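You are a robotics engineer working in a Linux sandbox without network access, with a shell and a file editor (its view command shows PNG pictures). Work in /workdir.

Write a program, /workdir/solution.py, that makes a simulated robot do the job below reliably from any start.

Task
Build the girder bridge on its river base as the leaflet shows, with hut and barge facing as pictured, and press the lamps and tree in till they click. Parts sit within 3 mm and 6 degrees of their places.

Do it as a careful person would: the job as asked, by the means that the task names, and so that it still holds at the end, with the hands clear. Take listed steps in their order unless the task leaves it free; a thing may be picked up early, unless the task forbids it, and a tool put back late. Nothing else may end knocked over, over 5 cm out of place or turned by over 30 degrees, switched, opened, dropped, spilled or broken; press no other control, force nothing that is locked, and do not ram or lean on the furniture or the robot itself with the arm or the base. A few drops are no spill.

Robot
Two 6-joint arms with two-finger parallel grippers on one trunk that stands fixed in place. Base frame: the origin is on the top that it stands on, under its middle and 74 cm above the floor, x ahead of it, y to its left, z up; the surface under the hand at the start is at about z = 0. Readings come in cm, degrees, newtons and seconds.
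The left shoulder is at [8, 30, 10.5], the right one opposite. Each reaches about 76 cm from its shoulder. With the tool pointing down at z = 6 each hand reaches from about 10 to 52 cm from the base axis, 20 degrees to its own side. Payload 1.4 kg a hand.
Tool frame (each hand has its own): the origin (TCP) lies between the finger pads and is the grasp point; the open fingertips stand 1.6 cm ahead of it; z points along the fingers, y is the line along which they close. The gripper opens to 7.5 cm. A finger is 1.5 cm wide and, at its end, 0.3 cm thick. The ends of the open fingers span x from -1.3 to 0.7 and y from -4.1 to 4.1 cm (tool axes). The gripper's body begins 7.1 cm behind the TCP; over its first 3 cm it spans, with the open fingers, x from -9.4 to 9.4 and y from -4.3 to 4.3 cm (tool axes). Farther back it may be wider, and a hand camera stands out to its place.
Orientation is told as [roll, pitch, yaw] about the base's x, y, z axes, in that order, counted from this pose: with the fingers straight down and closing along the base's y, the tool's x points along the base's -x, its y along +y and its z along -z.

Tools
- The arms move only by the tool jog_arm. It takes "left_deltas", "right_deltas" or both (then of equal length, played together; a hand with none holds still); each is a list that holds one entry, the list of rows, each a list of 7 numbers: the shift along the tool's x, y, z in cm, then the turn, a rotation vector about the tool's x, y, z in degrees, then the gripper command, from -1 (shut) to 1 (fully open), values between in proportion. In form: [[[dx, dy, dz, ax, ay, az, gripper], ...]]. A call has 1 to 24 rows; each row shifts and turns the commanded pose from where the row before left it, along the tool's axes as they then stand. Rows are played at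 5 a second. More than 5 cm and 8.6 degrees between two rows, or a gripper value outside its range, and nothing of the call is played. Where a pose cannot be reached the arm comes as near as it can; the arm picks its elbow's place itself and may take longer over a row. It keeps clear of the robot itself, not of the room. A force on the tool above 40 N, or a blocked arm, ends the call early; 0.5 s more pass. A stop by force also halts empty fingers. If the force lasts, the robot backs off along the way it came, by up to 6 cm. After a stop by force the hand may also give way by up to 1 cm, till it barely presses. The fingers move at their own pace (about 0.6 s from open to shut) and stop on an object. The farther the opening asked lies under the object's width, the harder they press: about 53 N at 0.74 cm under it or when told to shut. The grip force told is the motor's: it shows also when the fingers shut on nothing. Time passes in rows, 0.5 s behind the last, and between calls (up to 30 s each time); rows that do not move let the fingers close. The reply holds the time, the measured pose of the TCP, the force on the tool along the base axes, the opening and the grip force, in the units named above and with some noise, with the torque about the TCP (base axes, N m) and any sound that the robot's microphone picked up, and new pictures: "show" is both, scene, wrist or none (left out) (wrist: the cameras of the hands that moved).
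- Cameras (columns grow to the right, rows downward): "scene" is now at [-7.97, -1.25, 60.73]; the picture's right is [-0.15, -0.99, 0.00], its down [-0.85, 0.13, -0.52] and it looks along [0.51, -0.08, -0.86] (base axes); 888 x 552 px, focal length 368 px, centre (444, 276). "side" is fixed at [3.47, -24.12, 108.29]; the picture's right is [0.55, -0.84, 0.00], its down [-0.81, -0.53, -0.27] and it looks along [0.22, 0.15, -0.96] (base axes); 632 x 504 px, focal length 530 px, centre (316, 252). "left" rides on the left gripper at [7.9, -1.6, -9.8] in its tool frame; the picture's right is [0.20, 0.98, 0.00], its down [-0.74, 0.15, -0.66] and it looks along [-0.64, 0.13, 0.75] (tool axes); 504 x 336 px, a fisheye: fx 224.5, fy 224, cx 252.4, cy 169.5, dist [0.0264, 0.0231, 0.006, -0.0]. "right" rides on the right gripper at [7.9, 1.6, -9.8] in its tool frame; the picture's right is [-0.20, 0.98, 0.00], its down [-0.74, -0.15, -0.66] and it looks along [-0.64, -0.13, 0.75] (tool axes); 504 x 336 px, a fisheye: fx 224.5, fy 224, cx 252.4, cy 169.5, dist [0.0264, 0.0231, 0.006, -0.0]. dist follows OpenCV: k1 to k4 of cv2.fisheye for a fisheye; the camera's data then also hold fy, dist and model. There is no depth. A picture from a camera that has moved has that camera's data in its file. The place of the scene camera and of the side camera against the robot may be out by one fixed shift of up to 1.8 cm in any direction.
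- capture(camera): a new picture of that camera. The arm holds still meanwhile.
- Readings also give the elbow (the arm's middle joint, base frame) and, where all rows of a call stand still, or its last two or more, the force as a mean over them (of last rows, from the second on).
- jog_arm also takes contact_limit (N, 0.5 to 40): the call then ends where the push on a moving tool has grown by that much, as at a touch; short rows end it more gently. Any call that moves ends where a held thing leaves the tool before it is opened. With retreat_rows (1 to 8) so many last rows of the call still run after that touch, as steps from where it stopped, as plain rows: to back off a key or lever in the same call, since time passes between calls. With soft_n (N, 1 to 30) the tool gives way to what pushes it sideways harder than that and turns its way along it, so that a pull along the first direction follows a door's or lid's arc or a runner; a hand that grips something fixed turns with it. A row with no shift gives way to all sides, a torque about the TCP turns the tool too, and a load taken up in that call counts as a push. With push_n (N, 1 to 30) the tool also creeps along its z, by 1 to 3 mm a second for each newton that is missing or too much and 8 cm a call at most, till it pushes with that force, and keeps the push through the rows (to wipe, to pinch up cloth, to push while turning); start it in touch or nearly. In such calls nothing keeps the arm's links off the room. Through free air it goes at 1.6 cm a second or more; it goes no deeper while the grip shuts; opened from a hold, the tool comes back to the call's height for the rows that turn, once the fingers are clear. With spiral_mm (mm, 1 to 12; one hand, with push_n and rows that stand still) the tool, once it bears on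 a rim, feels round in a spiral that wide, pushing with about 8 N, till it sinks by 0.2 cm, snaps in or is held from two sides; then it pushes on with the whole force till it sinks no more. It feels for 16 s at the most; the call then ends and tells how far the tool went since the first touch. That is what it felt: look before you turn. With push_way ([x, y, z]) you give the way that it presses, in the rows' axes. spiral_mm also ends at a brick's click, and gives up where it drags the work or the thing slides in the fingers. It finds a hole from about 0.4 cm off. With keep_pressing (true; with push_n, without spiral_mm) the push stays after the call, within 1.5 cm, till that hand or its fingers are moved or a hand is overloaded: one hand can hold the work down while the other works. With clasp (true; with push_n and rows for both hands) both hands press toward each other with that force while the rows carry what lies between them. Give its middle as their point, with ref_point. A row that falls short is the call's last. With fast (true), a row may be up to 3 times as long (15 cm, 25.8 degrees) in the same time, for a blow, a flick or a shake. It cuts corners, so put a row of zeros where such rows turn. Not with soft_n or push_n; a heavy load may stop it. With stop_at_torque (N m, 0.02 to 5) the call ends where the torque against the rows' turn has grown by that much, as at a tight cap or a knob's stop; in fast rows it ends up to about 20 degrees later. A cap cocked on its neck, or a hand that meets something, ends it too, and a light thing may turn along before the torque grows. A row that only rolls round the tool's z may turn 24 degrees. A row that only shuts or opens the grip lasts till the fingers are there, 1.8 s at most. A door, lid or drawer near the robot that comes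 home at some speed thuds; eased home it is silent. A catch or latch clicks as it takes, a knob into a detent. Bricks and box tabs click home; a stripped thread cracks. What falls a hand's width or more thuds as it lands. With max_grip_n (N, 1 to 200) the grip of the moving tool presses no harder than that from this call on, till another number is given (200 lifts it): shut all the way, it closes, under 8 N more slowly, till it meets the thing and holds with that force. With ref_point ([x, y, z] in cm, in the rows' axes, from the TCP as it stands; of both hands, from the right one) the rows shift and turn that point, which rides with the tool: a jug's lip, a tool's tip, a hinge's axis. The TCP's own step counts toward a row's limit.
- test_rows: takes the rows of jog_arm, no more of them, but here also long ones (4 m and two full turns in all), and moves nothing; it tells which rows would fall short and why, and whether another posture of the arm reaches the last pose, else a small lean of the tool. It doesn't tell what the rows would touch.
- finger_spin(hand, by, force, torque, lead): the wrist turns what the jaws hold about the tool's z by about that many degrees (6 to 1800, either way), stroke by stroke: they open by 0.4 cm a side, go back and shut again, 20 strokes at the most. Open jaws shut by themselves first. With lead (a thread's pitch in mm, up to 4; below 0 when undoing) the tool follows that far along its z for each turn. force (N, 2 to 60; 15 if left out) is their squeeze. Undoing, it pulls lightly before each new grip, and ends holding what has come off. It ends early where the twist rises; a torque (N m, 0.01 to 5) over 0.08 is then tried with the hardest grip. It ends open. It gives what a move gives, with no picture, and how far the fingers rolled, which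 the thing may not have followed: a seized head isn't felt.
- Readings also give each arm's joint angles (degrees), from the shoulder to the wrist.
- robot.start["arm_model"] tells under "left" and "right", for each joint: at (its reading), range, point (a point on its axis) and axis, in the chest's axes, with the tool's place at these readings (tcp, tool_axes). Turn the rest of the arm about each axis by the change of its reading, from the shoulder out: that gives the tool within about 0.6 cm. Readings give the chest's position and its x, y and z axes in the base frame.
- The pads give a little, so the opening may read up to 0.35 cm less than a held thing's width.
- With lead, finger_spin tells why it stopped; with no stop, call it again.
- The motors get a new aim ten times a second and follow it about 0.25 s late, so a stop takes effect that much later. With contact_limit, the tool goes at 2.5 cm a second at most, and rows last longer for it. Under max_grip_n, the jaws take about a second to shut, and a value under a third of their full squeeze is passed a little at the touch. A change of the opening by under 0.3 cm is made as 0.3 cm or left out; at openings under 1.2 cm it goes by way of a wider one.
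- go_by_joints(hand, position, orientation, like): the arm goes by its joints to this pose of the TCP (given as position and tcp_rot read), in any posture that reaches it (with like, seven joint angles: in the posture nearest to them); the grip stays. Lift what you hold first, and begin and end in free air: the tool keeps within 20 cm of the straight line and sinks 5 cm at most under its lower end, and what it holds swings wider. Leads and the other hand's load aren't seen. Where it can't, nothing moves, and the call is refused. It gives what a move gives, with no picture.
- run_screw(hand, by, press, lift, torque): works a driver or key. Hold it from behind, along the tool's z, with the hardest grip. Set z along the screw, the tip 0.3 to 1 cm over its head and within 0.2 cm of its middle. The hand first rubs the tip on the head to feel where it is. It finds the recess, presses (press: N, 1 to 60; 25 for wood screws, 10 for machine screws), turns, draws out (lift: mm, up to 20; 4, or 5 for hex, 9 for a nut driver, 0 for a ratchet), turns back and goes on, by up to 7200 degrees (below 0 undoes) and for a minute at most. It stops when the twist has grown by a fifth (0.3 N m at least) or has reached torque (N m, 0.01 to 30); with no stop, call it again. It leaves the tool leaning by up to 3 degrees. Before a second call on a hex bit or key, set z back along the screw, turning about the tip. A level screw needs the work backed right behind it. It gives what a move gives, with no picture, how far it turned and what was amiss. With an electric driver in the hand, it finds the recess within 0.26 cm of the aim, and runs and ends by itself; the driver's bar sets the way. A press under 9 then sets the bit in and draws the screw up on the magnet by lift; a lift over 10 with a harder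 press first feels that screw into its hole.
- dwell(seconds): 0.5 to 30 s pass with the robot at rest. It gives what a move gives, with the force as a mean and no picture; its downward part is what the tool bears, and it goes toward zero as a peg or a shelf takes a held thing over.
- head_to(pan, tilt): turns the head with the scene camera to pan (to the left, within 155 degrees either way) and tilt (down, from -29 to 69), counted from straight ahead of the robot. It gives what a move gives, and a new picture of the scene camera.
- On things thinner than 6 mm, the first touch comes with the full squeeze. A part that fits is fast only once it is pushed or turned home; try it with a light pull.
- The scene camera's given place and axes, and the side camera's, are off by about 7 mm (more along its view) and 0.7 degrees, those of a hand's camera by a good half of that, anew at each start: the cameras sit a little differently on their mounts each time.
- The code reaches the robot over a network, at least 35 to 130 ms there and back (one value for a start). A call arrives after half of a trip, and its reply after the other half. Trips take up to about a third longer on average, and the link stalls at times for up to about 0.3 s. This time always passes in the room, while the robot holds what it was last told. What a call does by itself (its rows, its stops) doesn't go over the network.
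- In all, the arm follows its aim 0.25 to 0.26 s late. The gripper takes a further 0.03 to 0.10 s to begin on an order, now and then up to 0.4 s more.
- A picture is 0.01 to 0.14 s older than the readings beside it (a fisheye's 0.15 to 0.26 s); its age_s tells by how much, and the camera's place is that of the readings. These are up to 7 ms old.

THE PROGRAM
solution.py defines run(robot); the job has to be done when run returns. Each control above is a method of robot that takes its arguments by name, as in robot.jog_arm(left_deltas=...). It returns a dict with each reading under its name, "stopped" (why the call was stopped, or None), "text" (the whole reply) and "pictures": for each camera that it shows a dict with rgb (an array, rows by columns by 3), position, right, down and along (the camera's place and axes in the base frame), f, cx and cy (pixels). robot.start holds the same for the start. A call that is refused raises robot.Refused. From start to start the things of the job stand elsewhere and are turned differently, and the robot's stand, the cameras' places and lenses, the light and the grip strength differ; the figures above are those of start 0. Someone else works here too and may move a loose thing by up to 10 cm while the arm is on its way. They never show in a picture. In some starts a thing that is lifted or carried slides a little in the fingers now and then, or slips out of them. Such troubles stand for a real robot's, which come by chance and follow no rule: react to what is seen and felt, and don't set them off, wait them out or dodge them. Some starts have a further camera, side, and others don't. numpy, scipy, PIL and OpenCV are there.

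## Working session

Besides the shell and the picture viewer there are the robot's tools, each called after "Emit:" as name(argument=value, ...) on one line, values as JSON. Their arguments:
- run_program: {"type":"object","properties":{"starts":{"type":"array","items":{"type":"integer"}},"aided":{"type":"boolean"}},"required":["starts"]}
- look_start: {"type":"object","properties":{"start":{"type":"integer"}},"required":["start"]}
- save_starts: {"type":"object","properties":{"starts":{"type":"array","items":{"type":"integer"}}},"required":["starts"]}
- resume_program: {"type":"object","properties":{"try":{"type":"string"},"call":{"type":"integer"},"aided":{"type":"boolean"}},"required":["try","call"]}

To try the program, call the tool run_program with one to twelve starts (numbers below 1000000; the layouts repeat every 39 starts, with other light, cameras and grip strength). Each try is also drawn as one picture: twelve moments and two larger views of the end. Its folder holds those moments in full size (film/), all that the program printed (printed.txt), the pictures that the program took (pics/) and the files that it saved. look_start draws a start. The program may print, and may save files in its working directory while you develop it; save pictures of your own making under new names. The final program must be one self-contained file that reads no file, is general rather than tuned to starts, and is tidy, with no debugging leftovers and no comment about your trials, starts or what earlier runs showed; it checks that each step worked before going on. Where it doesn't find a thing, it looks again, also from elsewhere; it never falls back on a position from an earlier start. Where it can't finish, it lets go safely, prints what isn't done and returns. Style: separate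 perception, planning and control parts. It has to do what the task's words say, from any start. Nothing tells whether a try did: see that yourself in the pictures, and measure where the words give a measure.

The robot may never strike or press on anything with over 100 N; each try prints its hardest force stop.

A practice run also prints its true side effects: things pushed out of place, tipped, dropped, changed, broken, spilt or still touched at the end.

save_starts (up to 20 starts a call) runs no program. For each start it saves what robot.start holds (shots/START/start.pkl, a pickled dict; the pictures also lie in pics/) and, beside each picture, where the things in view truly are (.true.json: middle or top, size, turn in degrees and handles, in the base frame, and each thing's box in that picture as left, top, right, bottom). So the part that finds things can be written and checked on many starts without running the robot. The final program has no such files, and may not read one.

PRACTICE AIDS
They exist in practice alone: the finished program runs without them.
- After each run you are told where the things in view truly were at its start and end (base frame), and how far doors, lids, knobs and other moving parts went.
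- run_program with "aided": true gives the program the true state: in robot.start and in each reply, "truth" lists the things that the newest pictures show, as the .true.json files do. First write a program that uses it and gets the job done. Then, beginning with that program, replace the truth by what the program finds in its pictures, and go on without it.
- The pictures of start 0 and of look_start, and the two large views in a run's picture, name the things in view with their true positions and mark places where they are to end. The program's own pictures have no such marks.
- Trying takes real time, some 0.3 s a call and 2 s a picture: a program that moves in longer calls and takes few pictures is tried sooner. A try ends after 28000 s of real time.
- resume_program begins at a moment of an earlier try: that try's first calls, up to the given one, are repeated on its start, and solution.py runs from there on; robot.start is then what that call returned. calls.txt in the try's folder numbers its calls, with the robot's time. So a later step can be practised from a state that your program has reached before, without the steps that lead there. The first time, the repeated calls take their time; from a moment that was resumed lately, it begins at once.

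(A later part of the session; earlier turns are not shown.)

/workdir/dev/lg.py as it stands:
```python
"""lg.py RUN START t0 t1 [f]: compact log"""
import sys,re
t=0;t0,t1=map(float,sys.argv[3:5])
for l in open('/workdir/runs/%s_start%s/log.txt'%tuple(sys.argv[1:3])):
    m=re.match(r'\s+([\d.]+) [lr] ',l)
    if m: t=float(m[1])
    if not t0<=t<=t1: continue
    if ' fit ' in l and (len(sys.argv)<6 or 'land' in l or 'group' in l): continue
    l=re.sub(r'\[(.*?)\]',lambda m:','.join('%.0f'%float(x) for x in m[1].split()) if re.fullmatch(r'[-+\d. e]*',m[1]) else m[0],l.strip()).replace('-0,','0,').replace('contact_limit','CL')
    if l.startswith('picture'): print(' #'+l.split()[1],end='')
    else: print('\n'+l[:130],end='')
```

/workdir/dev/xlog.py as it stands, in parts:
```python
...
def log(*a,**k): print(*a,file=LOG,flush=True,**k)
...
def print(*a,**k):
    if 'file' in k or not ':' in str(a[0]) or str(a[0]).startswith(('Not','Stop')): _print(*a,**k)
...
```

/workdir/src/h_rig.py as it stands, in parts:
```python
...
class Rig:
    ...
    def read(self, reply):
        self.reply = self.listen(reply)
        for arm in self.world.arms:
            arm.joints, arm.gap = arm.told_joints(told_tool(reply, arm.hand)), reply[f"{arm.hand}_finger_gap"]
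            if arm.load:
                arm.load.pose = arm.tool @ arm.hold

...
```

```bash
cd /workdir; sed -n 1,56p src/g_plan.py; sed -n 245,490p src/g_plan.py
```

```text
# ======================================================================================================
# Planning
# ======================================================================================================

JOINT_REACH = np.array([45, 45, 35, 22, 17, 11])
TRANSIT_ROOM = 2.0
GRASP_ANGLES = np.r_[0:360:10, 35:360:90, 55:360:90] * DEG  # a hand near the ground can lean by 55 degrees at most
TUCKED = np.array([(-15, 70, 80, 0), (-45, 125, 80, 0)]) * DEG


def finger_skin(side):
    points = []
    for z in (1.55, 1.2, 0.8, 0.4, -0.1, -0.6, -1.2, -1.8, -2.5, -3.2, -4, -4.7, -6):
        rear, *faces = (np.interp(-z, -FINGER_SECTIONS[:, 0], column) for column in FINGER_SECTIONS.T[1:])
        points += [(x, side * y, z) for x in np.linspace(rear, FINGER_FRONT, int(4.6 - 0.9 * z)) for y in faces]
    return np.array(points)


class Probe:
    """Points on moving bodies, in small clusters. Each group is a frame's number, the room it wants, and points."""

    SIZE = 24

    def __init__(self, groups):
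        clusters = [(number, room, cluster) for number, room, points in groups for cluster in self._split(points)]
        self.frames, self.room, points = (np.array(column) for column in zip(*clusters))
        self.centres = (points.min(axis=1) + points.max(axis=1)) / 2
        self.radii = np.linalg.norm(points - self.centres[:, None], axis=2).max(axis=1) + self.room
        self.points = np.swapaxes(points, 1, 2).astype(np.float32)

    def _split(self, points):
        if len(points) <= self.SIZE:
            return [np.resize(points, (self.SIZE, 3))]
        ordered = points[np.argsort(points[:, np.ptp(points, axis=0).argmax()])]
        return [cluster for half in np.array_split(ordered, 2) for cluster in self._split(half)]


@functools.cache
def arm_probe(load=None, links=True):
    """The probe for the frames of Arm.frames, with a part of the given kind in the hand."""
    groups = [(5, 0.2, skin(LINKS[5], 1.5)), (6, 0.3, skin(CAMERA, 1.3)), (7, 0, finger_skin(1)),
              (8, 0, finger_skin(-1))]
    if links:
        groups += [(number, 0.4, skin(LINKS[number], 3.2)) for number in (2, 3, 4)]
        groups.append((1, 0.4, np.array([point for point in skin(LINKS[1], 3.2) if point[2] > 8])))
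    return Probe(groups + ([(9, 1.2, skin(load.shape, 1.0))] if load else []))


@functools.cache
def hand_corners(load=None):
    tips = lattice([0], [0], [1.5])
    return Probe([(5, 0, skin(LINKS[5], 20)), (6, 0, skin(CAMERA, 20)), (7, 0, tips), (8, 0, tips)]
                 + ([(9, 0.5, skin(load.shape, 4))] if load else []))


class Space:
def hand_frames(arm, tools, gaps):
    """Like Arm.frames for the hand alone, from tool poses."""
    shut, opened = arm.frames(np.array([arm.joints] * 2), [0, 1])
    return (tools @ inverse(shut[5]))[:, None] @ (shut + np.reshape(gaps, (-1, 1, 1, 1)) * (opened - shut))


@functools.cache
def grasps_of(kind):
    """All ways to hold a kind of part: the tool's poses in its frame, the widths, and a cost for each."""
    poses, widths, costs = [], [], []
    for axis, faces, cost, points in kind.grips:
        for point, sign, angle in itertools.product(points, (1, -1), GRASP_ANGLES):
            closing, ahead = sign * np.eye(3)[axis], np.eye(3)[(axis + 1) % 3]
            pose = frame(np.array([np.cross(closing, ahead), closing, ahead]).T, point)
            pose = pose @ turn(1, angle) @ shift(*-FINGERTIP)
            if not poses or np.abs((kind.symmetries @ pose)[:, None] - poses).max(axis=(2, 3)).min() > 1e-6:
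                poses.append(pose)
                widths.append(faces)
                costs.append(cost + 0.25 * math.hypot(*point[:2]))
    poses, widths, costs = np.array(poses), np.array(widths), np.array(costs)
    frames = hand_frames(Arm("left", shift(7.9, 0, -8.6)), poses, widths + (0.7 if kind is TREE else 0.1))
    clear = Space([(kind.shape, np.eye(4), 0.0)]).clearance(arm_probe(None, False), frames, 0.1) > 0.01
    return poses[clear], widths[clear], costs[clear]


class Stop:
    """A pose in which a part rests, with the variants in which a hand may meet it there.

    A girder may lean a little in its slot. With skew, the fingers may close askew and so pull the part straight.
    """

    def __init__(self, kind, pose, cost=0.0, spare=1.4, skew=False):
        leans = (0, -3.5, 3.5, -6.5, 6.5, -10, 10) if kind in GIRDERS and pose[2, 2] > 0.9 else (0,)
        skews = list(itertools.product((0, -11, 11), (0, -20, 20))) if skew and not kind.round else [(0, 0)]
        variants = [(kind.levelled(pose) @ twin, shift(z=0.45) @ turn(0, lean * DEG) @ shift(z=-0.45),
                     shift(*FINGERTIP) @ turn(0, roll * DEG) @ turn(2, spin * DEG) @ shift(*-FINGERTIP),
                     cost + 0.035 * lean ** 2 + 0.3 * abs(roll) + 0.2 * abs(spin), spare + 1.2 * bool(roll or spin))
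                    for twin in kind.symmetries for lean in leans for roll, spin in skews]
        self.rests, self.leans, self.skews, self.extra, self.spares = (np.array(column) for column in zip(*variants))
        self.costs = self.examined = None
        self.stances = {}

    def tools(self, variants, grasps):
        return self.rests[variants] @ self.leans[variants] @ grasps @ self.skews[variants]


class Stance:
    """How an arm takes a part that rests in a pose, or leaves it there.

    reach is the tool's pose against the resting part, grasp that against the held part, and away the way that the
    open hand goes back.
    """

    def __init__(self, arm, rest, tool, grasp, width, gap, away, in_air=False):
        self.arm, self.rest, self.tool, self.reach, self.grasp = arm, rest, tool, inverse(rest) @ tool, grasp
        self.width, self.gap, self.away, self.in_air = width, gap, away, in_air


def posture_costs(arm, tools):
    """How awkward tool poses are for an arm; infinite where it cannot take them."""
    joints = arm.joints_for(tools)
    leeway = arm.leeway(joints) / DEG
    overlook = tools[:, 2, :3] @ unit(arm.mount[:3, 3])
    costs = (0.2 + (np.maximum(12.5 - leeway, 0) / 9) ** 2 + 1.5 * (1 + tools[:, 2, 2])
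             + 5 * np.maximum(0.45 - overlook, 0) + 0.3 * joints[:, 4] ** 2)
    return np.where(leeway > 1.5, costs, np.inf)


class Transfer:
    """Finds the cheapest chain of stances that brings a part to one of the goal poses.

    The graph has a node for each stop (a pose in which the part rests) and for each hold (an arm with a grasp).
    Stops link the holds that work there, and holds of different arms are linked by hand-overs in the air.
    Links are first priced by the arm's posture alone and examined only when the cheapest route uses them.
    """

    HANDOVER, PASSING_SPARE, BATCH = 7.0, 2.0, 32

    def __init__(self, world, part, goals, detours=(), skew=False, handovers=False, shunned=()):
        self.world, self.part, self.goals = world, part, list(range(1, len(goals) + 1))
        self.spaces = {arm: Space(world.obstacles([arm, part], parked=True)) for arm in world.arms}
        self.itself = Space([(part.kind.shape, np.eye(4), 0.0)])
        self.grasps, self.widths, self.grasp_costs = grasps_of(part.kind)
        holder = world.holder(part)
        if holder:
            self.grasps = np.concatenate([self.grasps, [inverse(holder.hold)]])
            self.widths, self.grasp_costs = np.append(self.widths, holder.gap + 0.2), np.append(self.grasp_costs, 0)
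        self.count, self.twins = len(self.grasps), part.kind.symmetries[::6 if part.kind.round else 1]
        self.stops = [Stop(part.kind, part.pose, skew=skew), *goals, *detours]
        for stop in self.stops:
            stop.costs = np.hstack([self._estimate(stop, arm, shunned) for arm in world.arms])
            stop.examined = np.zeros(stop.costs.shape, bool)
        if holder:
            self.stops[0].costs[:], self.stops[0].examined[:] = np.inf, True
            self.stops[0].costs[0, (world.arms.index(holder) + 1) * self.count - 1] = 0.1
        self.passes, self.meetings = self._estimate_passes() if handovers else np.zeros((0, 0, 1)), {}
        self.cost, self.chain = self._solve()

    def _estimate(self, stop, arm, shunned):
        corners = apply(self.grasps, np.vstack([lattice((-9.5, 0), (-4.3, 4.3), [-7]), arm.mount[:3, 3]]))
        variant, grasp = np.nonzero((corners @ stop.rests[:, 2, :3].T + stop.rests[:, 2, 3]).min(axis=1).T > 0.3)
        tools = stop.tools(variant, self.grasps[grasp])
        costs = np.full((len(stop.rests), self.count), np.inf, np.float32)
        costs[variant, grasp] = posture_costs(arm, tools) + 0.7 * self.grasp_costs[grasp] + stop.extra[variant]
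        for tool in (tool for other_arm, tool in shunned if other_arm is arm):
            apart = angle_between(tools, tool) / (35 * DEG) + np.linalg.norm((tools - tool)[:, :3, 3], axis=1) / 4
            costs[variant, grasp] += 4 * np.maximum(1 - apart, 0)
        return costs

    def _estimate_passes(self):
        """A cost for each grasp of the left hand with each grasp of the right hand on each twin of the part."""
        tips, palms = np.moveaxis(apply(self.twins @ self.grasps[:, None], [FINGERTIP, (0, 0, -9)]), 2, 0)
        apart = distance(palms[:, None, :1], palms)
        likely = ((apart > 16) & (distance(tips[:, None, :1], tips) > 1.5)
                  & (distance(palms[:, None, :1], tips) > 9.2) & (distance(tips[:, None, :1], palms) > 9.2))
        return np.where(likely, self.HANDOVER + 0.1 * np.abs(apart - 20), np.inf)

    def _solve(self):
        first_hold = len(self.stops)
        links = np.array([stop.costs.min(axis=0) for stop in self.stops])
        for _ in range(120):
            passes = self.passes.min(axis=2)
            (stops, holds), (left, right) = np.nonzero(np.isfinite(links)), np.nonzero(np.isfinite(passes))
            ends = np.append(stops, first_hold + left), first_hold + np.append(holds, self.count + right)
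            graph = csr_array((np.append(links[stops, holds], passes[left, right]), ends),
                              shape=(first_hold + 2 * self.count,) * 2)
            route, remaining = cheapest_route(graph, self.goals)
            if route is None:
                break
            spent, chain, sound, untried = dijkstra(graph, False, 0), [], True, []
            for a, b in itertools.pairwise(route):
                number, hold = min(a, b), max(a, b) - first_hold
                if number >= first_hold:
                    pair = number - first_hold, hold - self.count
                    link = *pair, self.passes[pair].argmin()
                    untried += [link] * (link not in self.meetings)
                    chain += self.meetings.get(link, [])[::1 if a < b else -1]
                    continue
                stop = self.stops[number]
                link = stop.costs[:, hold].argmin(), hold
                if not stop.examined[link]:
                    further_costs = np.minimum(spent[number] + remaining, remaining[number] + spent)
                    self._examine_stop(stop, further_costs[first_hold:])
                    links[number], sound = stop.costs.min(axis=0), False
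                chain.append(stop.stances.get(link))
            if sound and not untried:
                return remaining[0], chain
            if sound:
                self._examine_pass(*untried[0])
        return np.inf, None

    def _examine_stop(self, stop, further_costs):
        """Examines the most promising stances at a stop: the grip, the lift and the open hand's way back."""
        promise = np.where(stop.examined, np.inf, stop.costs + further_costs)
        best = np.argsort(promise, axis=None)[:min(self.BATCH, np.isfinite(promise).sum())]
        all_variants, all_holds = np.unravel_index(best, promise.shape)
        stop.examined[all_variants, all_holds] = True
        for side in np.unique(all_holds // self.count):
            arm, chosen = self.world.arms[side], all_holds // self.count == side
            variants, holds = all_variants[chosen], all_holds[chosen]
            grasps, widths = self.grasps[holds % self.count], self.widths[holds % self.count]
            tools, gaps = stop.tools(variants, grasps), np.minimum(widths + stop.spares[variants], WIDEST)
            room = self._room(arm, tools, gaps, np.tile(self.part.kind.lift * UP, (len(holds), 1)), (0, 0.5, 1))
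            aways, away_room = self._ways_back(arm, tools, gaps, stop.rests[variants], room > 0.03)
            extra = 2 * (1 - room) ** 2 + 6 * np.maximum(0.4 - away_room, 0)
            stop.costs[variants, holds] += np.where(np.minimum(room, away_room) > 0.03, extra, np.inf)
            for variant, hold, *details in zip(variants, holds, tools, grasps, widths, gaps, aways):
                stop.stances[variant, hold] = Stance(arm, stop.rests[variant], *details)

    def _ways_back(self, arm, tools, gaps, rests, wanted):
        """The best straight way off the part for each tool pose, backward, upward or between, and its room."""
        aways, room = np.zeros((len(tools), 3)), np.full(len(tools), -1.0)
        beyond = apply(rests, self.part.kind.shape.points) - apply(tools, [FINGERTIP])
        for rise in (0, 0.5, 1):
            cases = np.flatnonzero(wanted & (room < 0.4))
            if len(cases):
                ways = unit(rise * UP - (1 - rise) * tools[cases, :3, 2])
                ways *= np.clip(np.einsum("npi,ni->np", beyond[cases], ways).max(axis=1) + 1.8, 2.5, 8)[:, None]
                found = self._room(arm, tools[cases], gaps[cases], ways, (0, 0.3, 0.65, 1), rests[cases])
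                better = found > room[cases]
                aways[cases[better]], room[cases[better]] = ways[better], found[better]
        return aways, room

    def _room(self, arm, tools, gaps, ways, shares, part_poses=None):
        """The least room of an open hand on straight ways, with the part as an obstacle if its poses are given."""
        moved = np.repeat(tools, len(shares), axis=0)
        moved[:, :3, 3] += (ways[:, None] * np.array(shares)[:, None]).reshape(-1, 3)
        joints = arm.joints_for(moved)
        frames = arm.frames(np.nan_to_num(joints), np.repeat(gaps, len(shares)))
        room = np.where(arm.leeway(joints) > -DEG, arm_room(self.spaces[arm], frames, None, 1.0), -1)
        if part_poses is not None:
            local = np.repeat(inverse(part_poses), len(shares), axis=0)[:, None] @ frames
            room = np.minimum(room, self.itself.clearance(arm_probe(None, False), local, 1.0))
        return room.reshape(len(tools), -1).min(axis=1)

    def _crowding_costs(self, side, grasp, twins, costs):
        """Raises the costs of passes from one hand's grasp by how near the other hand comes on its way in or out."""
        others, turns = np.nonzero(np.isfinite(costs))
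        gaps = np.minimum(self.widths + self.PASSING_SPARE, WIDEST)
        frames = hand_frames(self.world.arms[side], self.grasps[[grasp] * 2], [gaps[grasp], self.widths[grasp]])
        hand = Space([(shape, pose, 0.0) for poses in frames for shape, pose in zip(ARM_SHAPES[5:], poses[5:])])
        for back in (0, 2.5, 5) if len(others) else ():
            tools = twins[turns] @ self.grasps[others] @ shift(z=-back)
            frames = hand_frames(self.world.arms[1 - side], tools, gaps[others])
            room = hand.clearance(arm_probe(None, False), frames, 1.5)
            crowding = np.where(room > 0.45, self.HANDOVER + 3 * (1.5 - room), np.inf)
            costs[others, turns] = np.maximum(costs[others, turns], crowding)

    def _examine_pass(self, left, right, twin):
        """Looks for a pose in the air in which both arms can hold the part, best with their cameras looking down."""
        self._crowding_costs(0, left, self.twins, self.passes[left])
        self._crowding_costs(1, right, inverse(self.twins), self.passes[:, right])
        estimate, self.passes[left, right, twin] = self.passes[left, right, twin], np.inf
        if not np.isfinite(estimate):
            return
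        twins, grasps, widths = self.twins[[0, twin]], self.grasps[[left, right]], self.widths[[left, right]]
        tools = twins @ grasps
        left_palm, right_palm = apply(tools, [(0, 0, -9)])[:, 0]
        yaw, roll, spin = RANDOM.uniform((-110, -135, 0), (110, -45, 360), (4000, 3)).T * DEG
        poses = turn(2, yaw) @ turn(0, roll) @ turn(2, spin) @ upright(unit(left_palm - right_palm))
        poses[:, :3, 3] = RANDOM.uniform((16, -16, 12), (42, 16, 36), (len(poses), 3))
        gazes = [(tool @ arm.mount)[:3, 2] for arm, tool in zip(self.world.arms, tools)]
        merit = -0.02 * (poses[:, 0, 3] + poses[:, 2, 3]) - 0.6 * (poses[:, 2, :3] @ sum(gazes))
        poses = self.world.stand @ poses
        leeway = np.min([arm.leeway(arm.joints_for(poses @ tool)) for arm, tool in zip(self.world.arms, tools)], axis=0)
        merit = np.where(leeway > 6.5 * DEG, merit + np.minimum(leeway / (20 * DEG), 1), -np.inf)
        for number in np.argsort(-merit)[:min(30, np.isfinite(merit).sum())]:
            holds = zip(self.world.arms, poses[number] @ twins, poses[number] @ tools, grasps, widths)
            stances = [Stance(arm, pose, tool, grasp, width, min(width + self.PASSING_SPARE, WIDEST),
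                              -5.5 * tool[:3, 2], True) for arm, pose, tool, grasp, width in holds]
            if self._arms_apart(stances) and all(
                    self._room(s.arm, s.tool[None], [s.gap], s.away[None], (0, 0.3, 0.6, 1), s.rest[None]) > 0.3
                    for s in stances):
                self.passes[left, right, twin] = estimate + max(0, 1 - leeway[number] / (18 * DEG))
                self.meetings[left, right, twin] = stances
                return

    def _arms_apart(self, stances):
        """Whether each arm keeps well away from the room and from the links behind the other's hand."""
        frames = [s.arm.frames(s.arm.joints_for(s.tool)[None], s.gap) for s in stances]
        links = [Space([(shape, pose, 0.0) for shape, pose in zip(LINKS[:5], poses[0])]) for poses in frames]
        return all(other.clearance(arm_probe(), own, 3) > 2.2
                   and arm_room(self.spaces[stance.arm], own, self.part.kind) > 1.9
                   for stance, own, other in zip(stances, frames, links[::-1]))
```

```bash
cd /workdir; cat > dev/t107.py <<'E'
import re,glob
for f in sorted(glob.glob('/workdir/runs/01[5678]_*/log.txt')+glob.glob('/workdir/runs/020_*/log.txt')):
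    L=open(f).read().split('\n');air=False;ev=[]
    for l in L:
        if l.startswith('PLAN'): air='*' in l;name=l.split('[')[0][5:22];ev=[]
        if not air: continue
        m=re.match(r'\s+([\d.]+) ([lr]) (\d+) .*gap ([\d.]+)',l)
        if m:
            ev.append(('m',float(m[1]),m[2],int(m[3]),float(m[4])))
            ms=[e for e in ev if e[0]=='m']
            if len(ms)>3 and ms[-1][3]==0 and ms[-2][3]==0 and ms[-1][2]!=ms[-2][2] and ms[-3][2]==ms[-2][2] and ms[-3][3]:
                pics=[i for i,e in enumerate(ev) if e[0]=='p'][-2:]
                fits=[[e for e in ev[a:b] if e[0]=='f'] for a,b in zip(pics,pics[1:]+[len(ev)])]
                g=[e for e in ms[:-1] if e[2]==ms[-1][2]]
                print(f.split('/')[3][1:].replace('start',''),name,'dt %.1f %.1f'%(ms[-2][1]-ms[-3][1],ms[-1][1]-ms[-2][1]),'open %.1f'%(ms[-1][4]-g[-1][4] if g else -1),[max(x,key=lambda e:e[1])[1:] for x in fits if x])
        elif 'picture' in l: ev.append(('p',))
        else:
            m=re.match(r'\s+fit (.*) q([\d.]+) n\S+ \[(.*)\]',l)
            if m and m[1]!='land':
                v=[float(x) for x in m[3].split()];ev.append(('f',float(m[2]),round(sum(x*x for x in v[:3])**.5),round(sum(x*x for x in v[3:])**.5)))
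E
python dev/t107.py | awk '{print}' | cut -c1-120 > dev/t107.txt; wc -l dev/t107.txt; cat dev/t107.txt | tr -d '[](),' | tail -70
```

```text
44 dev/t107.txt
15_164 right deck deck  dt 1.5 1.2 open 1.7 0.66 1 1 0.56 1 0
15_164 right deck deck  dt 2.0 1.2 open 2.2 0.62 2 0 0.46 1 0
15_171 right lamp lamp  dt 1.2 1.2 open 2.1 0.43 1 2 0.36 2 1
15_179 rear middle bowed dt 1.2 1.2 open 2.1 0.43 1 2 0.37 2 3
15_179 rear middle bowed dt 1.5 1.2 open 2.1 0.79 3 0 0.65 2 1
15_190 hut hut  dt 1.5 1.1 open 2.1 0.75 2 1 0.65 1 1
15_191 front right strai dt 1.2 1.2 open 2.1 0.68 4 4 0.56 2 2
16_176 rear right straig dt 1.3 1.2 open 2.1 0.7 1 3 0.59 1 1
16_187 front right strai dt 1.1 1.2 open 2.1 0.67 3 1 0.6 3 0
16_188 rear right straig dt 1.5 1.2 open 2.1 0.41 1 1 0.36 2 1
16_194 right abutment ab dt 1.2 1.2 open 1.9 0.48 4 1 0.46 2 2
16_194 rear right straig dt 1.2 1.2 open 2.1 0.69 3 5 0.55 4 1
16_209 rear right straig dt 1.1 1.2 open 2.1 0.67 1 3 0.58 1 2
16_209 front right strai dt 1.6 1.1 open 2.1 0.74 2 5 0.61 1 1
16_230 front right strai dt 1.2 1.2 open 2.1 0.65 3 1 0.56 1 1
16_230 front right strai dt 1.5 1.2 open 2.2 0.57 2 1 0.6 1 0
16_230 front right strai dt 1.5 1.2 open 2.1 0.68 3 0 0.69 2 0
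17_176 rear right straig dt 1.2 1.2 open 2.1 0.61 4 3 0.57 3 2
17_176 rear right straig dt 1.2 1.2 open 2.2 0.39 5 2 0.36 1 1
17_176 rear right straig dt 1.5 1.2 open 2.3 0.51 3 4 0.47 2 2
17_188 rear right straig dt 1.1 1.2 open 2.1 0.55 2 4 0.47 3 1
17_194 rear right straig dt 1.4 1.2 open 2.1 0.68 1 0 0.55 0 1
17_194 rear right straig dt 1.1 1.2 open 2.1 0.61 1 1 0.49 3 2
17_194 rear right straig dt 1.2 1.1 open 2.1 0.57 4 3 0.55 2 1
17_194 rear right straig dt 1.3 1.2 open 2.1 0.74 4 4 0.56 2 2
17_194 rear right straig dt 1.2 1.2 open 2.1 0.7 3 1 0.55 1 0
17_194 rear right straig dt 1.2 1.1 open 2.1 0.59 1 0 0.67 1 0
17_194 front right strai dt 1.2 1.2 open 2.1 0.62 1 1 0.59 2 1
18_241 right deck deck  dt 1.4 1.2 open 1.8 0.56 2 0 0.55 1 0
18_243 right pier pier  dt 1.6 1.2 open 2.1 0.55 2 1 0.49 1 0
18_243 front right strai dt 1.5 1.1 open 2.1 0.56 1 1 0.59 3 1
18_254 rear right straig dt 1.1 1.4 open 2.1 0.62 2 2 0.56 0 1
18_258 rear right straig dt 1.2 1.1 open 2.1 0.61 1 2 0.58 3 1
18_259 rear right straig dt 1.2 1.2 open 2.1 0.57 2 0 0.53 1 0
18_262 right deck deck  dt 1.3 1.2 open 1.8 0.57 5 8 0.22 3 1
18_262 right deck deck  dt 2.1 1.2 open 1.7 0.57 2 1 0.54 1 1
18_272 rear right straig dt 1.5 1.2 open 2.1 0.51 3 1 0.56 2 1
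20_287 rear right straig dt 1.7 1.2 open 2.1 0.66 2 2 0.61 2 1
20_287 front right strai dt 1.5 1.2 open 2.2 0.72 1 3 0.56 2 0
20_291 front right strai dt 1.6 1.2 open 2.1 0.52 2 1 0.54 2 1
20_296 rear middle bowed dt 1.4 1.2 open 2.1 0.42 2 2 0.32 0 1
20_296 rear middle bowed dt 1.2 1.2 open 2.1 0.76 2 4 0.67 2 1
20_296 hut hut  dt 5.8 5.8 open 0.5 0.43 6 16 0.48 2 1
20_308 front right strai dt 1.6 1.3 open 2.1 0.63 3 2 0.55 1 1
```

```bash
cd /workdir/dev; python lg.py 020 303 1318 1440 | cut -c1-150 | head -120
```

```text
1318.9 l 11 miss 0,0,-0 F -1,1,-1 gap 2.32 #241 #242
PLAN tree tree 18,26,4 t0 3.0 l(t40 w3.2) l(t40 w3.2) t=1320
1327.6 l 25 fast miss 1,0,-2 F 3,0,4 gap 2.32
1331.2 l 15 fast miss -1,0,1 F 0,1,1 gap 2.32
1333.5 l 6 fast miss 0,-1,1 F -3,-3,0 gap 2.32
1334.7 l 0 miss  F 0,0,-0 gap 4.64 #243
1337.7 l 8 miss 0,0,-1 F -2,-1,0 gap 4.64 #244
1339.3 l 1 miss -1,1,-2 F 1,1,0 gap 4.64
1340.5 l 1 miss 0,0,-1 F 3,4,-0 gap 4.64
1342.3 l 0 miss  F 1,1,1 gap 2.78
1345.1 l 9 CL miss -1,-1,0 F -3,-2,-1 gap 2.78 #245
1350.7 l 12 fast miss 2,0,-5 F 5,4,1 gap 2.78
1358.8 l 34 fast miss -1,1,0 F 2,2,2 gap 2.78
1369.0 l 45 fast miss -2,1,-2 F 3,-1,0 gap 2.78
1372.1 l 10 fast miss 0,0,1 F -1,1,0 gap 2.78 #246
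1376.1 l 12 miss -1,0,1 F 0,0,1 gap 2.78 #247
misfit 1,13,13 0,1,13 0,0,0
1378.3 l 4 miss -1,-1,-1 F 0,0,1 gap 2.78 #248
misfit 0,12,12 0,0,12 0,0,-0
1380.8 l 6 miss 0,0,5 F -2,-4,7 gap 2.78 #249
misfit 0,5,5 0,0,5 0,1,-0
1383.3 l 5 CL miss -1,-2,-6 F 0,-1,-1 gap 2.78
1385.3 l 5 miss 0,0,1 F 0,0,1 gap 2.78 #250
misfit 1,13,13 1,1,13 0,0,-0
1387.9 l 6 miss 0,0,9 F -5,-4,11 gap 2.78 #251
misfit 1,11,11 1,1,11 0,1,0
1390.2 l 4 CL miss -1,0,-12 F 0,0,-2 gap 2.78
1392.2 l 5 miss 0,0,1 F 0,0,1 gap 2.78 #252
misfit 2,12,12 2,1,12 0,-1,0
1394.5 l 5 miss -1,-1,-1 F 0,1,1 gap 2.78 #253
misfit 1,11,11 0,1,11 0,-1,-0
1397.1 l 6 miss 1,1,10 F -2,-2,9 gap 2.78 #254
misfit 4,11,11 4,4,11 0,3,0
1399.5 l 5 CL miss -3,-2,-12 F -1,-1,-1 gap 2.78
1401.4 l 4 miss -1,0,2 F 0,0,1 gap 2.78 #255
misfit 2,12,12 2,2,12 0,0,0
1404.0 l 6 miss -1,0,-1 F 0,1,1 gap 2.78 #256
misfit 1,12,12 0,1,12 0,0,-0
1406.7 l 6 miss 1,1,5 F 0,-1,5 gap 2.78 #257
misfit 0,5,5 0,0,5 0,2,0
1409.0 l 4 CL miss -2,-2,-7 F 1,-2,-1 gap 2.78
1410.8 l 4 miss 0,0,1 F 0,1,1 gap 2.78 #258
misfit 1,12,12 1,0,12 0,0,-0
1413.4 l 6 miss 1,1,10 F -3,-4,9 gap 2.78 #259
misfit 6,11,11 6,1,11 0,3,-0
1415.6 l 4 CL miss -3,-2,-12 F 0,-1,-2 gap 2.78
1417.5 l 4 miss 0,-1,1 F 0,0,1 gap 2.78 #260
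misfit 1,12,12 1,0,12 0,-1,-0
1420.1 l 6 miss -1,0,-1 F 0,0,1 gap 2.78 #261
misfit 1,11,12 1,1,11 0,-1,0
1422.7 l 6 miss 1,1,10 F -2,-1,8 gap 2.78 #262
misfit 5,11,11 2,5,11 0,3,0
1425.2 l 5 CL miss -3,-2,-12 F 0,0,-1 gap 2.78
SETBACK the tree does not go in
1428.1 l 9 CL miss 0,-1,-0 F -1,2,-0 gap 2.78
1429.1 l 0 miss  F -1,1,-0 gap 2.78 #263
PLAN tree tree -4,-17,11 t2 2.7 held l(t41 w3.0) t=1429
1431.2 l 5 fast miss 0,0,-0 F 0,0,-2 gap 2.78
1435.0 l 16 fast miss -1,0,-1 F 1,-2,1 gap 2.78
1437.6 l 7 fast miss 1,1,2 F 0,0,1 gap 2.78 #264
```

```bash
cd /workdir/dev; grep -n "PIN" ../src/*.py | cut -c1-160; python lg.py 020 303 1330 1382 f | grep -v " miss " | cut -c1-120; python rl.py 20_303:243z,244z,245z,248z,249z,251z
```

```text
../src/b_kit.py:26:BOARD_TOP, RACK_TOP, BASE_TOP, SOCKET, PIN = 0.92, 1.73, 2.65, 0.8, 0.7
../src/b_kit.py:31:HOLDER_HOLES = [shift(-16.3 + 5.5 * n, 25.5, RACK_TOP - PIN) for n in range(3)]
../src/b_kit.py:32:BASE_HOLES = [shift(*hole, BASE_TOP - PIN) for hole in (*LAMP_HOLES, TREE_HOLE)]
../src/b_kit.py:206:    lathe([(0.2, 0), (0.33, 0.15), (0.33, PIN)], "brass"), lathe([(0.68, PIN), (0.68, 1.95)], "black"),
../src/b_kit.py:208:    lathe([(0.46, 6.93), (0.03, 7.4)], "black")], [PIN, 1.95, 6.15]), 24,
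../src/b_kit.py:210:     (1, 0.85, 6, [(0.2, 0, 6.8), (0.55, 0, 6.8)])], PIN)
../src/b_kit.py:212:    lathe([(0.2, 0), (0.33, 0.15), (0.33, PIN)], "brass"), lathe([(0.68, PIN), (0.68, 1.95)], "bark"),
../src/b_kit.py:216:     (1, 2.69, 4, [(0, 0, 4.3)])], PIN)
../src/b_kit.py:245:    seats += [Seat(9, LAMP, name, (*hole, BASE_TOP - PIN), 0) for (name, _), hole in zip(sides, LAMP_HOLES)]
../src/b_kit.py:246:    return sorted(seats + [Seat(9, TREE, "", (*TREE_HOLE, BASE_TOP - PIN), 0)], key=lambda seat: seat.step)
../src/j_hand.py:87:            return beside < 0.5 and lowest + 0.015 * self.rig.force(self.arm)[2] < 0.8 * PIN

fit tree q0.78 n40/0.79 0,0,1,0,0,-0
fit tree q0.78 n40/0.79 0,0,1,0,0,-0
fit tree q0.61 n67/0.63 1,2,1,0,-1,0
fit tree q0.61 n67/0.63 1,2,1,0,-1,0
fit tree q0.44 n49/0.46 0,0,0,0,0,0
fit tree q0.59 n59/0.61 -1,0,0,0,0,-0
fit tree q0.49 n49/0.54 0,0,0,0,0,-0
fit tree q0.45 n59/0.50 -1,0,0,0,0,-0
fit tree q0.50 n50/0.57 -1,-1,-1,-1,0,-0
fit tree q0.50 n50/0.57 -1,-1,-1,-1,0,-0
fit tree q0.53 n48/0.60 -1,-1,-1,-1,0,0
fit tree q0.53 n48/0.60 -1,-1,-1,-1,0,0
fit tree q0.51 n49/0.56 0,0,0,0,0,0
fit tree q0.53 n49/0.58 -1,-1,0,0,0,0
misfit 1,13,13 0,1,13 0,0,0
fit tree q0.51 n50/0.58 0,0,0,0,0,-0
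fit tree q0.51 n49/0.58 0,-1,0,0,0,-0
misfit 0,12,12 0,0,12 0,0,-0
fit tree q0.49 n50/0.55 0,0,0,0,0,-0
fit tree q0.49 n50/0.56 0,-1,0,0,0,0
misfit 0,5,5 0,0,5 0,1,-0
```

View /workdir/v/a.png

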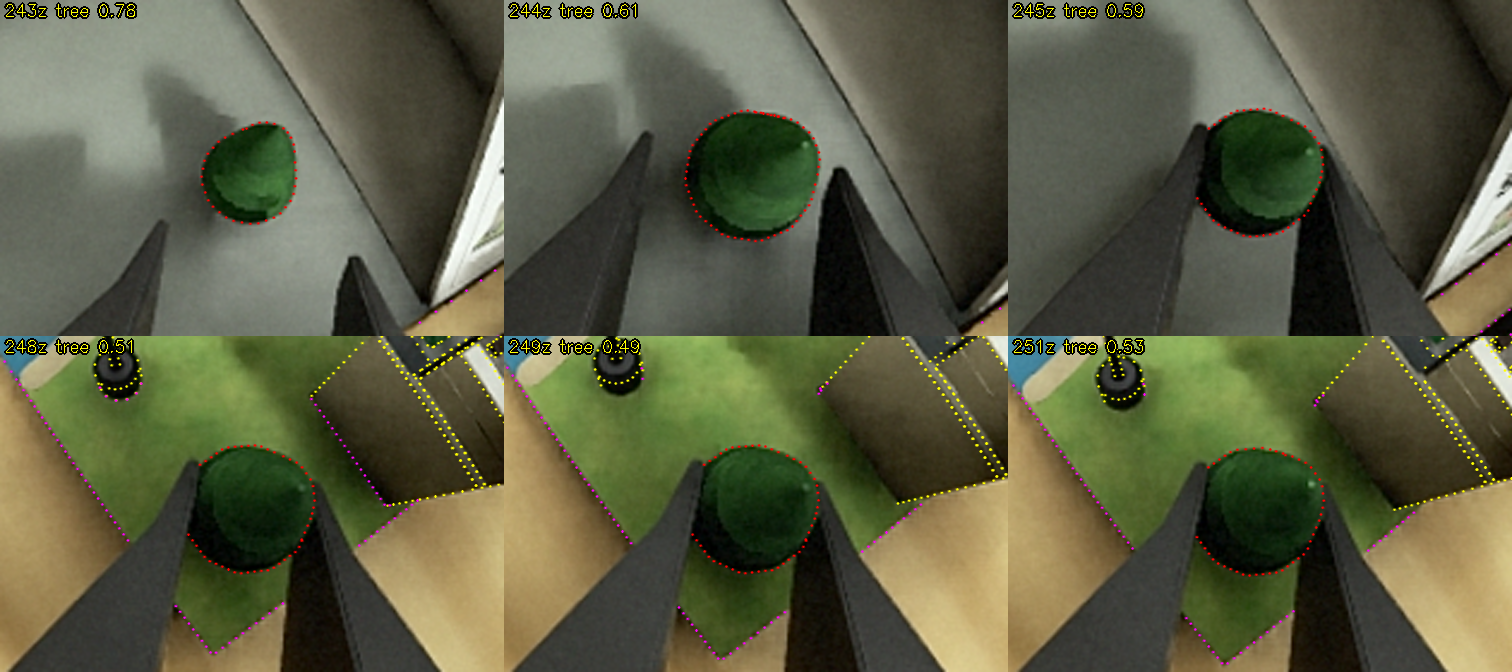

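```bash
cd /workdir; cat > dev/t108.py <<'E'
import re,glob
import numpy as np
ok=[]
for f in sorted(glob.glob('/workdir/runs/01[5678]_*/log.txt')+glob.glob('/workdir/runs/020_*/log.txt')):
    blocks=open(f).read().split('\nPLAN')
    for b in blocks[1:]:
        h=b.split('\n')[0]
        if not re.match(r' (left lamp|right lamp|tree)',h): continue
        seq=[];last=None;F=0;lastn=None
        for l in b.split('\n'):
            m=re.match(r'\s+([\d.]+) ([lr]) (\d+) (.*)F \[(.*?)\]',l)
            if m:
                if last is not None and 'contact_limit' in l: seq.append('x%d/%d'%last)
                elif last is not None and 'push_n' in l: seq.append('P%d/%d'%last)
                if 'snap' in l: seq.append('snap')
                F=float(m[5].split()[2]);last=None
            m=re.match(r'\s+misfit \[(.*?)\]',l)
            if m: v=[float(x) for x in m[1].split()];last=(round(v[0]),round(v[1]+.15*F))
        if any(s[0]=='x' for s in seq): print(f.split('/')[3][1:].replace('start',''),h.split('[')[0][-5:],re.findall(r'\(t\d+',h)[-1],*seq)
        else: ok+=[int(s.split('/')[1]) for s in seq if s[0]=='P']
print(np.unique(ok,return_counts=True))
E
python dev/t108.py
```

```text
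15_157 tree  (t30 x4/10 P0/4 snap
15_160 lamp  (t20 x1/7 P0/1 snap
15_171 lamp  (t40 x0/5 x0/6 x6/12 x2/12 x6/12 x0/5
15_171 lamp  (t40 x0/6 x0/6 x1/12 x0/6 x6/12 x0/11
15_171 lamp  (t40 x1/6 x0/6 x6/11 x3/12 x6/11 x1/5
15_171 tree  (t40 x0/4 x1/4 x5/10 x2/10 x5/10 x1/6
15_171 tree  (t41 x4/10 x3/11 snap
15_175 tree  (t10 x1/10 P1/3 snap
15_179 tree  (t20 x2/12 x1/5 x3/12 P1/5 snap
16_187 tree  (t30 x5/11 P1/4 snap
16_200 tree  (t23 x1/11 P1/3 snap
16_213 lamp  (t0 x2/9 P1/2 snap
16_213 tree  (t60 x2/7 snap
18_258 tree  (t35 x2/9 P1/1 snap
18_261 lamp  (t0 x1/11 P1/3 snap
18_266 lamp  (t40 x1/7 snap
18_266 tree  (t35 x3/9 x2/8 x5/9 x3/9 x4/9 snap
20_275 tree  (t10 x1/12 P1/4 snap
20_279 lamp  (t30 x2/8 P0/2 snap
20_291 lamp  (t0 x1/8 P1/1 snap
20_291 tree  (t60 x3/7 x3/7 x4/8 x6/8 x3/7 x2/8
20_292 tree  (t10 x1/12 P1/4 snap
20_303 tree  (t40 x0/6 x1/12 x4/12 x0/6 x6/12 x5/12
20_303 tree  (t41 x0/6 x4/11 x5/6 x2/12 x5/6 x3/12
20_303 tree  (t40 x2/12 x1/6 x5/12 x1/6 x0/6 x4/12
20_303 tree  (t48 x0/6 x4/12
20_303 tree  (t50 x2/6 x0/6 x6/12 x0/6 x5/12 x4/12
(array([0, 1, 2, 3, 4, 5]), array([ 5, 21, 41, 25, 10,  3]))
```

```bash
cd /workdir; cat src/c_world.py; grep -n "take_stock\|\.update()" src/*.py dev/mock.py
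```

```text
class Part:
    """A part that has been sighted. It is sure once a close look has confirmed it.

    slack is how far off its pose may be, seat where it has been built in, clarity how well the head's camera last
    saw it, and views are the close looks that it has had while in doubt.
    """

    def __init__(self, kind, pose):
        self.kind, self.pose, self.clarity = kind, pose, 0.0
        self.question()

    def question(self):
        self.sure, self.slack, self.seat, self.views = False, 1.0, None, []

    def settle_in(self, seat):
        self.pose, self.seat, self.slack = seat.pose, seat, 0.05

    @property
    def centre(self):
        return apply(self.pose, self.kind.shape.centre)


class World:
    """All that is known of the room.

    stand is the robot's base frame, and head what turns the told pose of the head's camera into its true one.
    While parts are sought (wary), all the air just above the table counts as taken.
    """

    LOW_AIR = casing((300, 300, (0, 10)))

    def __init__(self, arms):
        self.arms, self.parts, self.wary = arms, [], True
        self.stand, self.head = np.eye(4), None

    def place_robot(self, stand):
        self.stand = stand
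        for arm in self.arms:
            arm.stand = stand

    def fixtures(self):
        trunk = self.stand @ shift(*np.mean([arm.errors[:2] for arm in self.arms], axis=0))
        return (BENCH + [(shape, trunk @ pose) for shape, pose in TRUNK]
                + [(ARM_FOOT, self.stand @ shift(*arm.foot[:2, 3] + arm.errors[:2])) for arm in self.arms])

    def bodies(self, without=()):
        """Everything that shows in pictures, but for the given arms, parts and shapes."""
        return ([body for arm in self.arms if arm not in without for body in arm.bodies() if body[0] not in without]
                + [(part.kind.shape, part.pose) for part in self.parts if part not in without]
                + [body for body in self.fixtures() if body[0] not in without])

    def obstacles(self, without=(), parked=False):
        """Everything that an arm can run into, as (shape, pose, padding), with the arms as they are or parked."""
        fixed = self.fixtures() + [(self.LOW_AIR, np.eye(4))] * self.wary
        return ([(*body, 0.0) for body in fixed if body[0] not in without]
                + [(*body, 0.5) for arm in self.arms if arm not in without
                   for body in arm.bodies(arm.parked if parked else None)]
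                + [(part.kind.shape, part.pose, part.slack) for part in self.parts if part not in without])

    def loose(self, kind=None):
        return [part for part in self.parts if part.sure and part.seat is None and kind in (None, part.kind)]

    def doubtful(self):
        return [part for part in self.parts if not part.sure]

    def seated(self, seat):
        return next((part for part in self.parts if part.seat is seat), None)

    def vacate(self, seat):
        """Puts the part in a seat in doubt, and all that it carried."""
        if part := self.seated(seat):
            part.question()
        for other in SEATS:
            if seat in other.hosts:
                self.vacate(other)

    def holder(self, part):
        return next((arm for arm in self.arms if arm.load is part), None)

    def vacant(self, slot, but_for=()):
        return all(distance(part.pose[:3, 3], slot[:3, 3]) > 1.8 for part in self.parts if part not in but_for)

    def missing(self, besides=()):
        """The kinds of which the bridge needs more than the sure parts and some others."""
        found = [part.kind for part in self.parts if part.sure or part in besides]
        return [kind for kind in KINDS if found.count(kind) < sum(seat.kind is kind for seat in SEATS)]
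src/i_survey.py:49:        self.take_stock()
src/i_survey.py:76:    def take_stock(self):
src/k_build.py:53:        self.surveyor.update()
```

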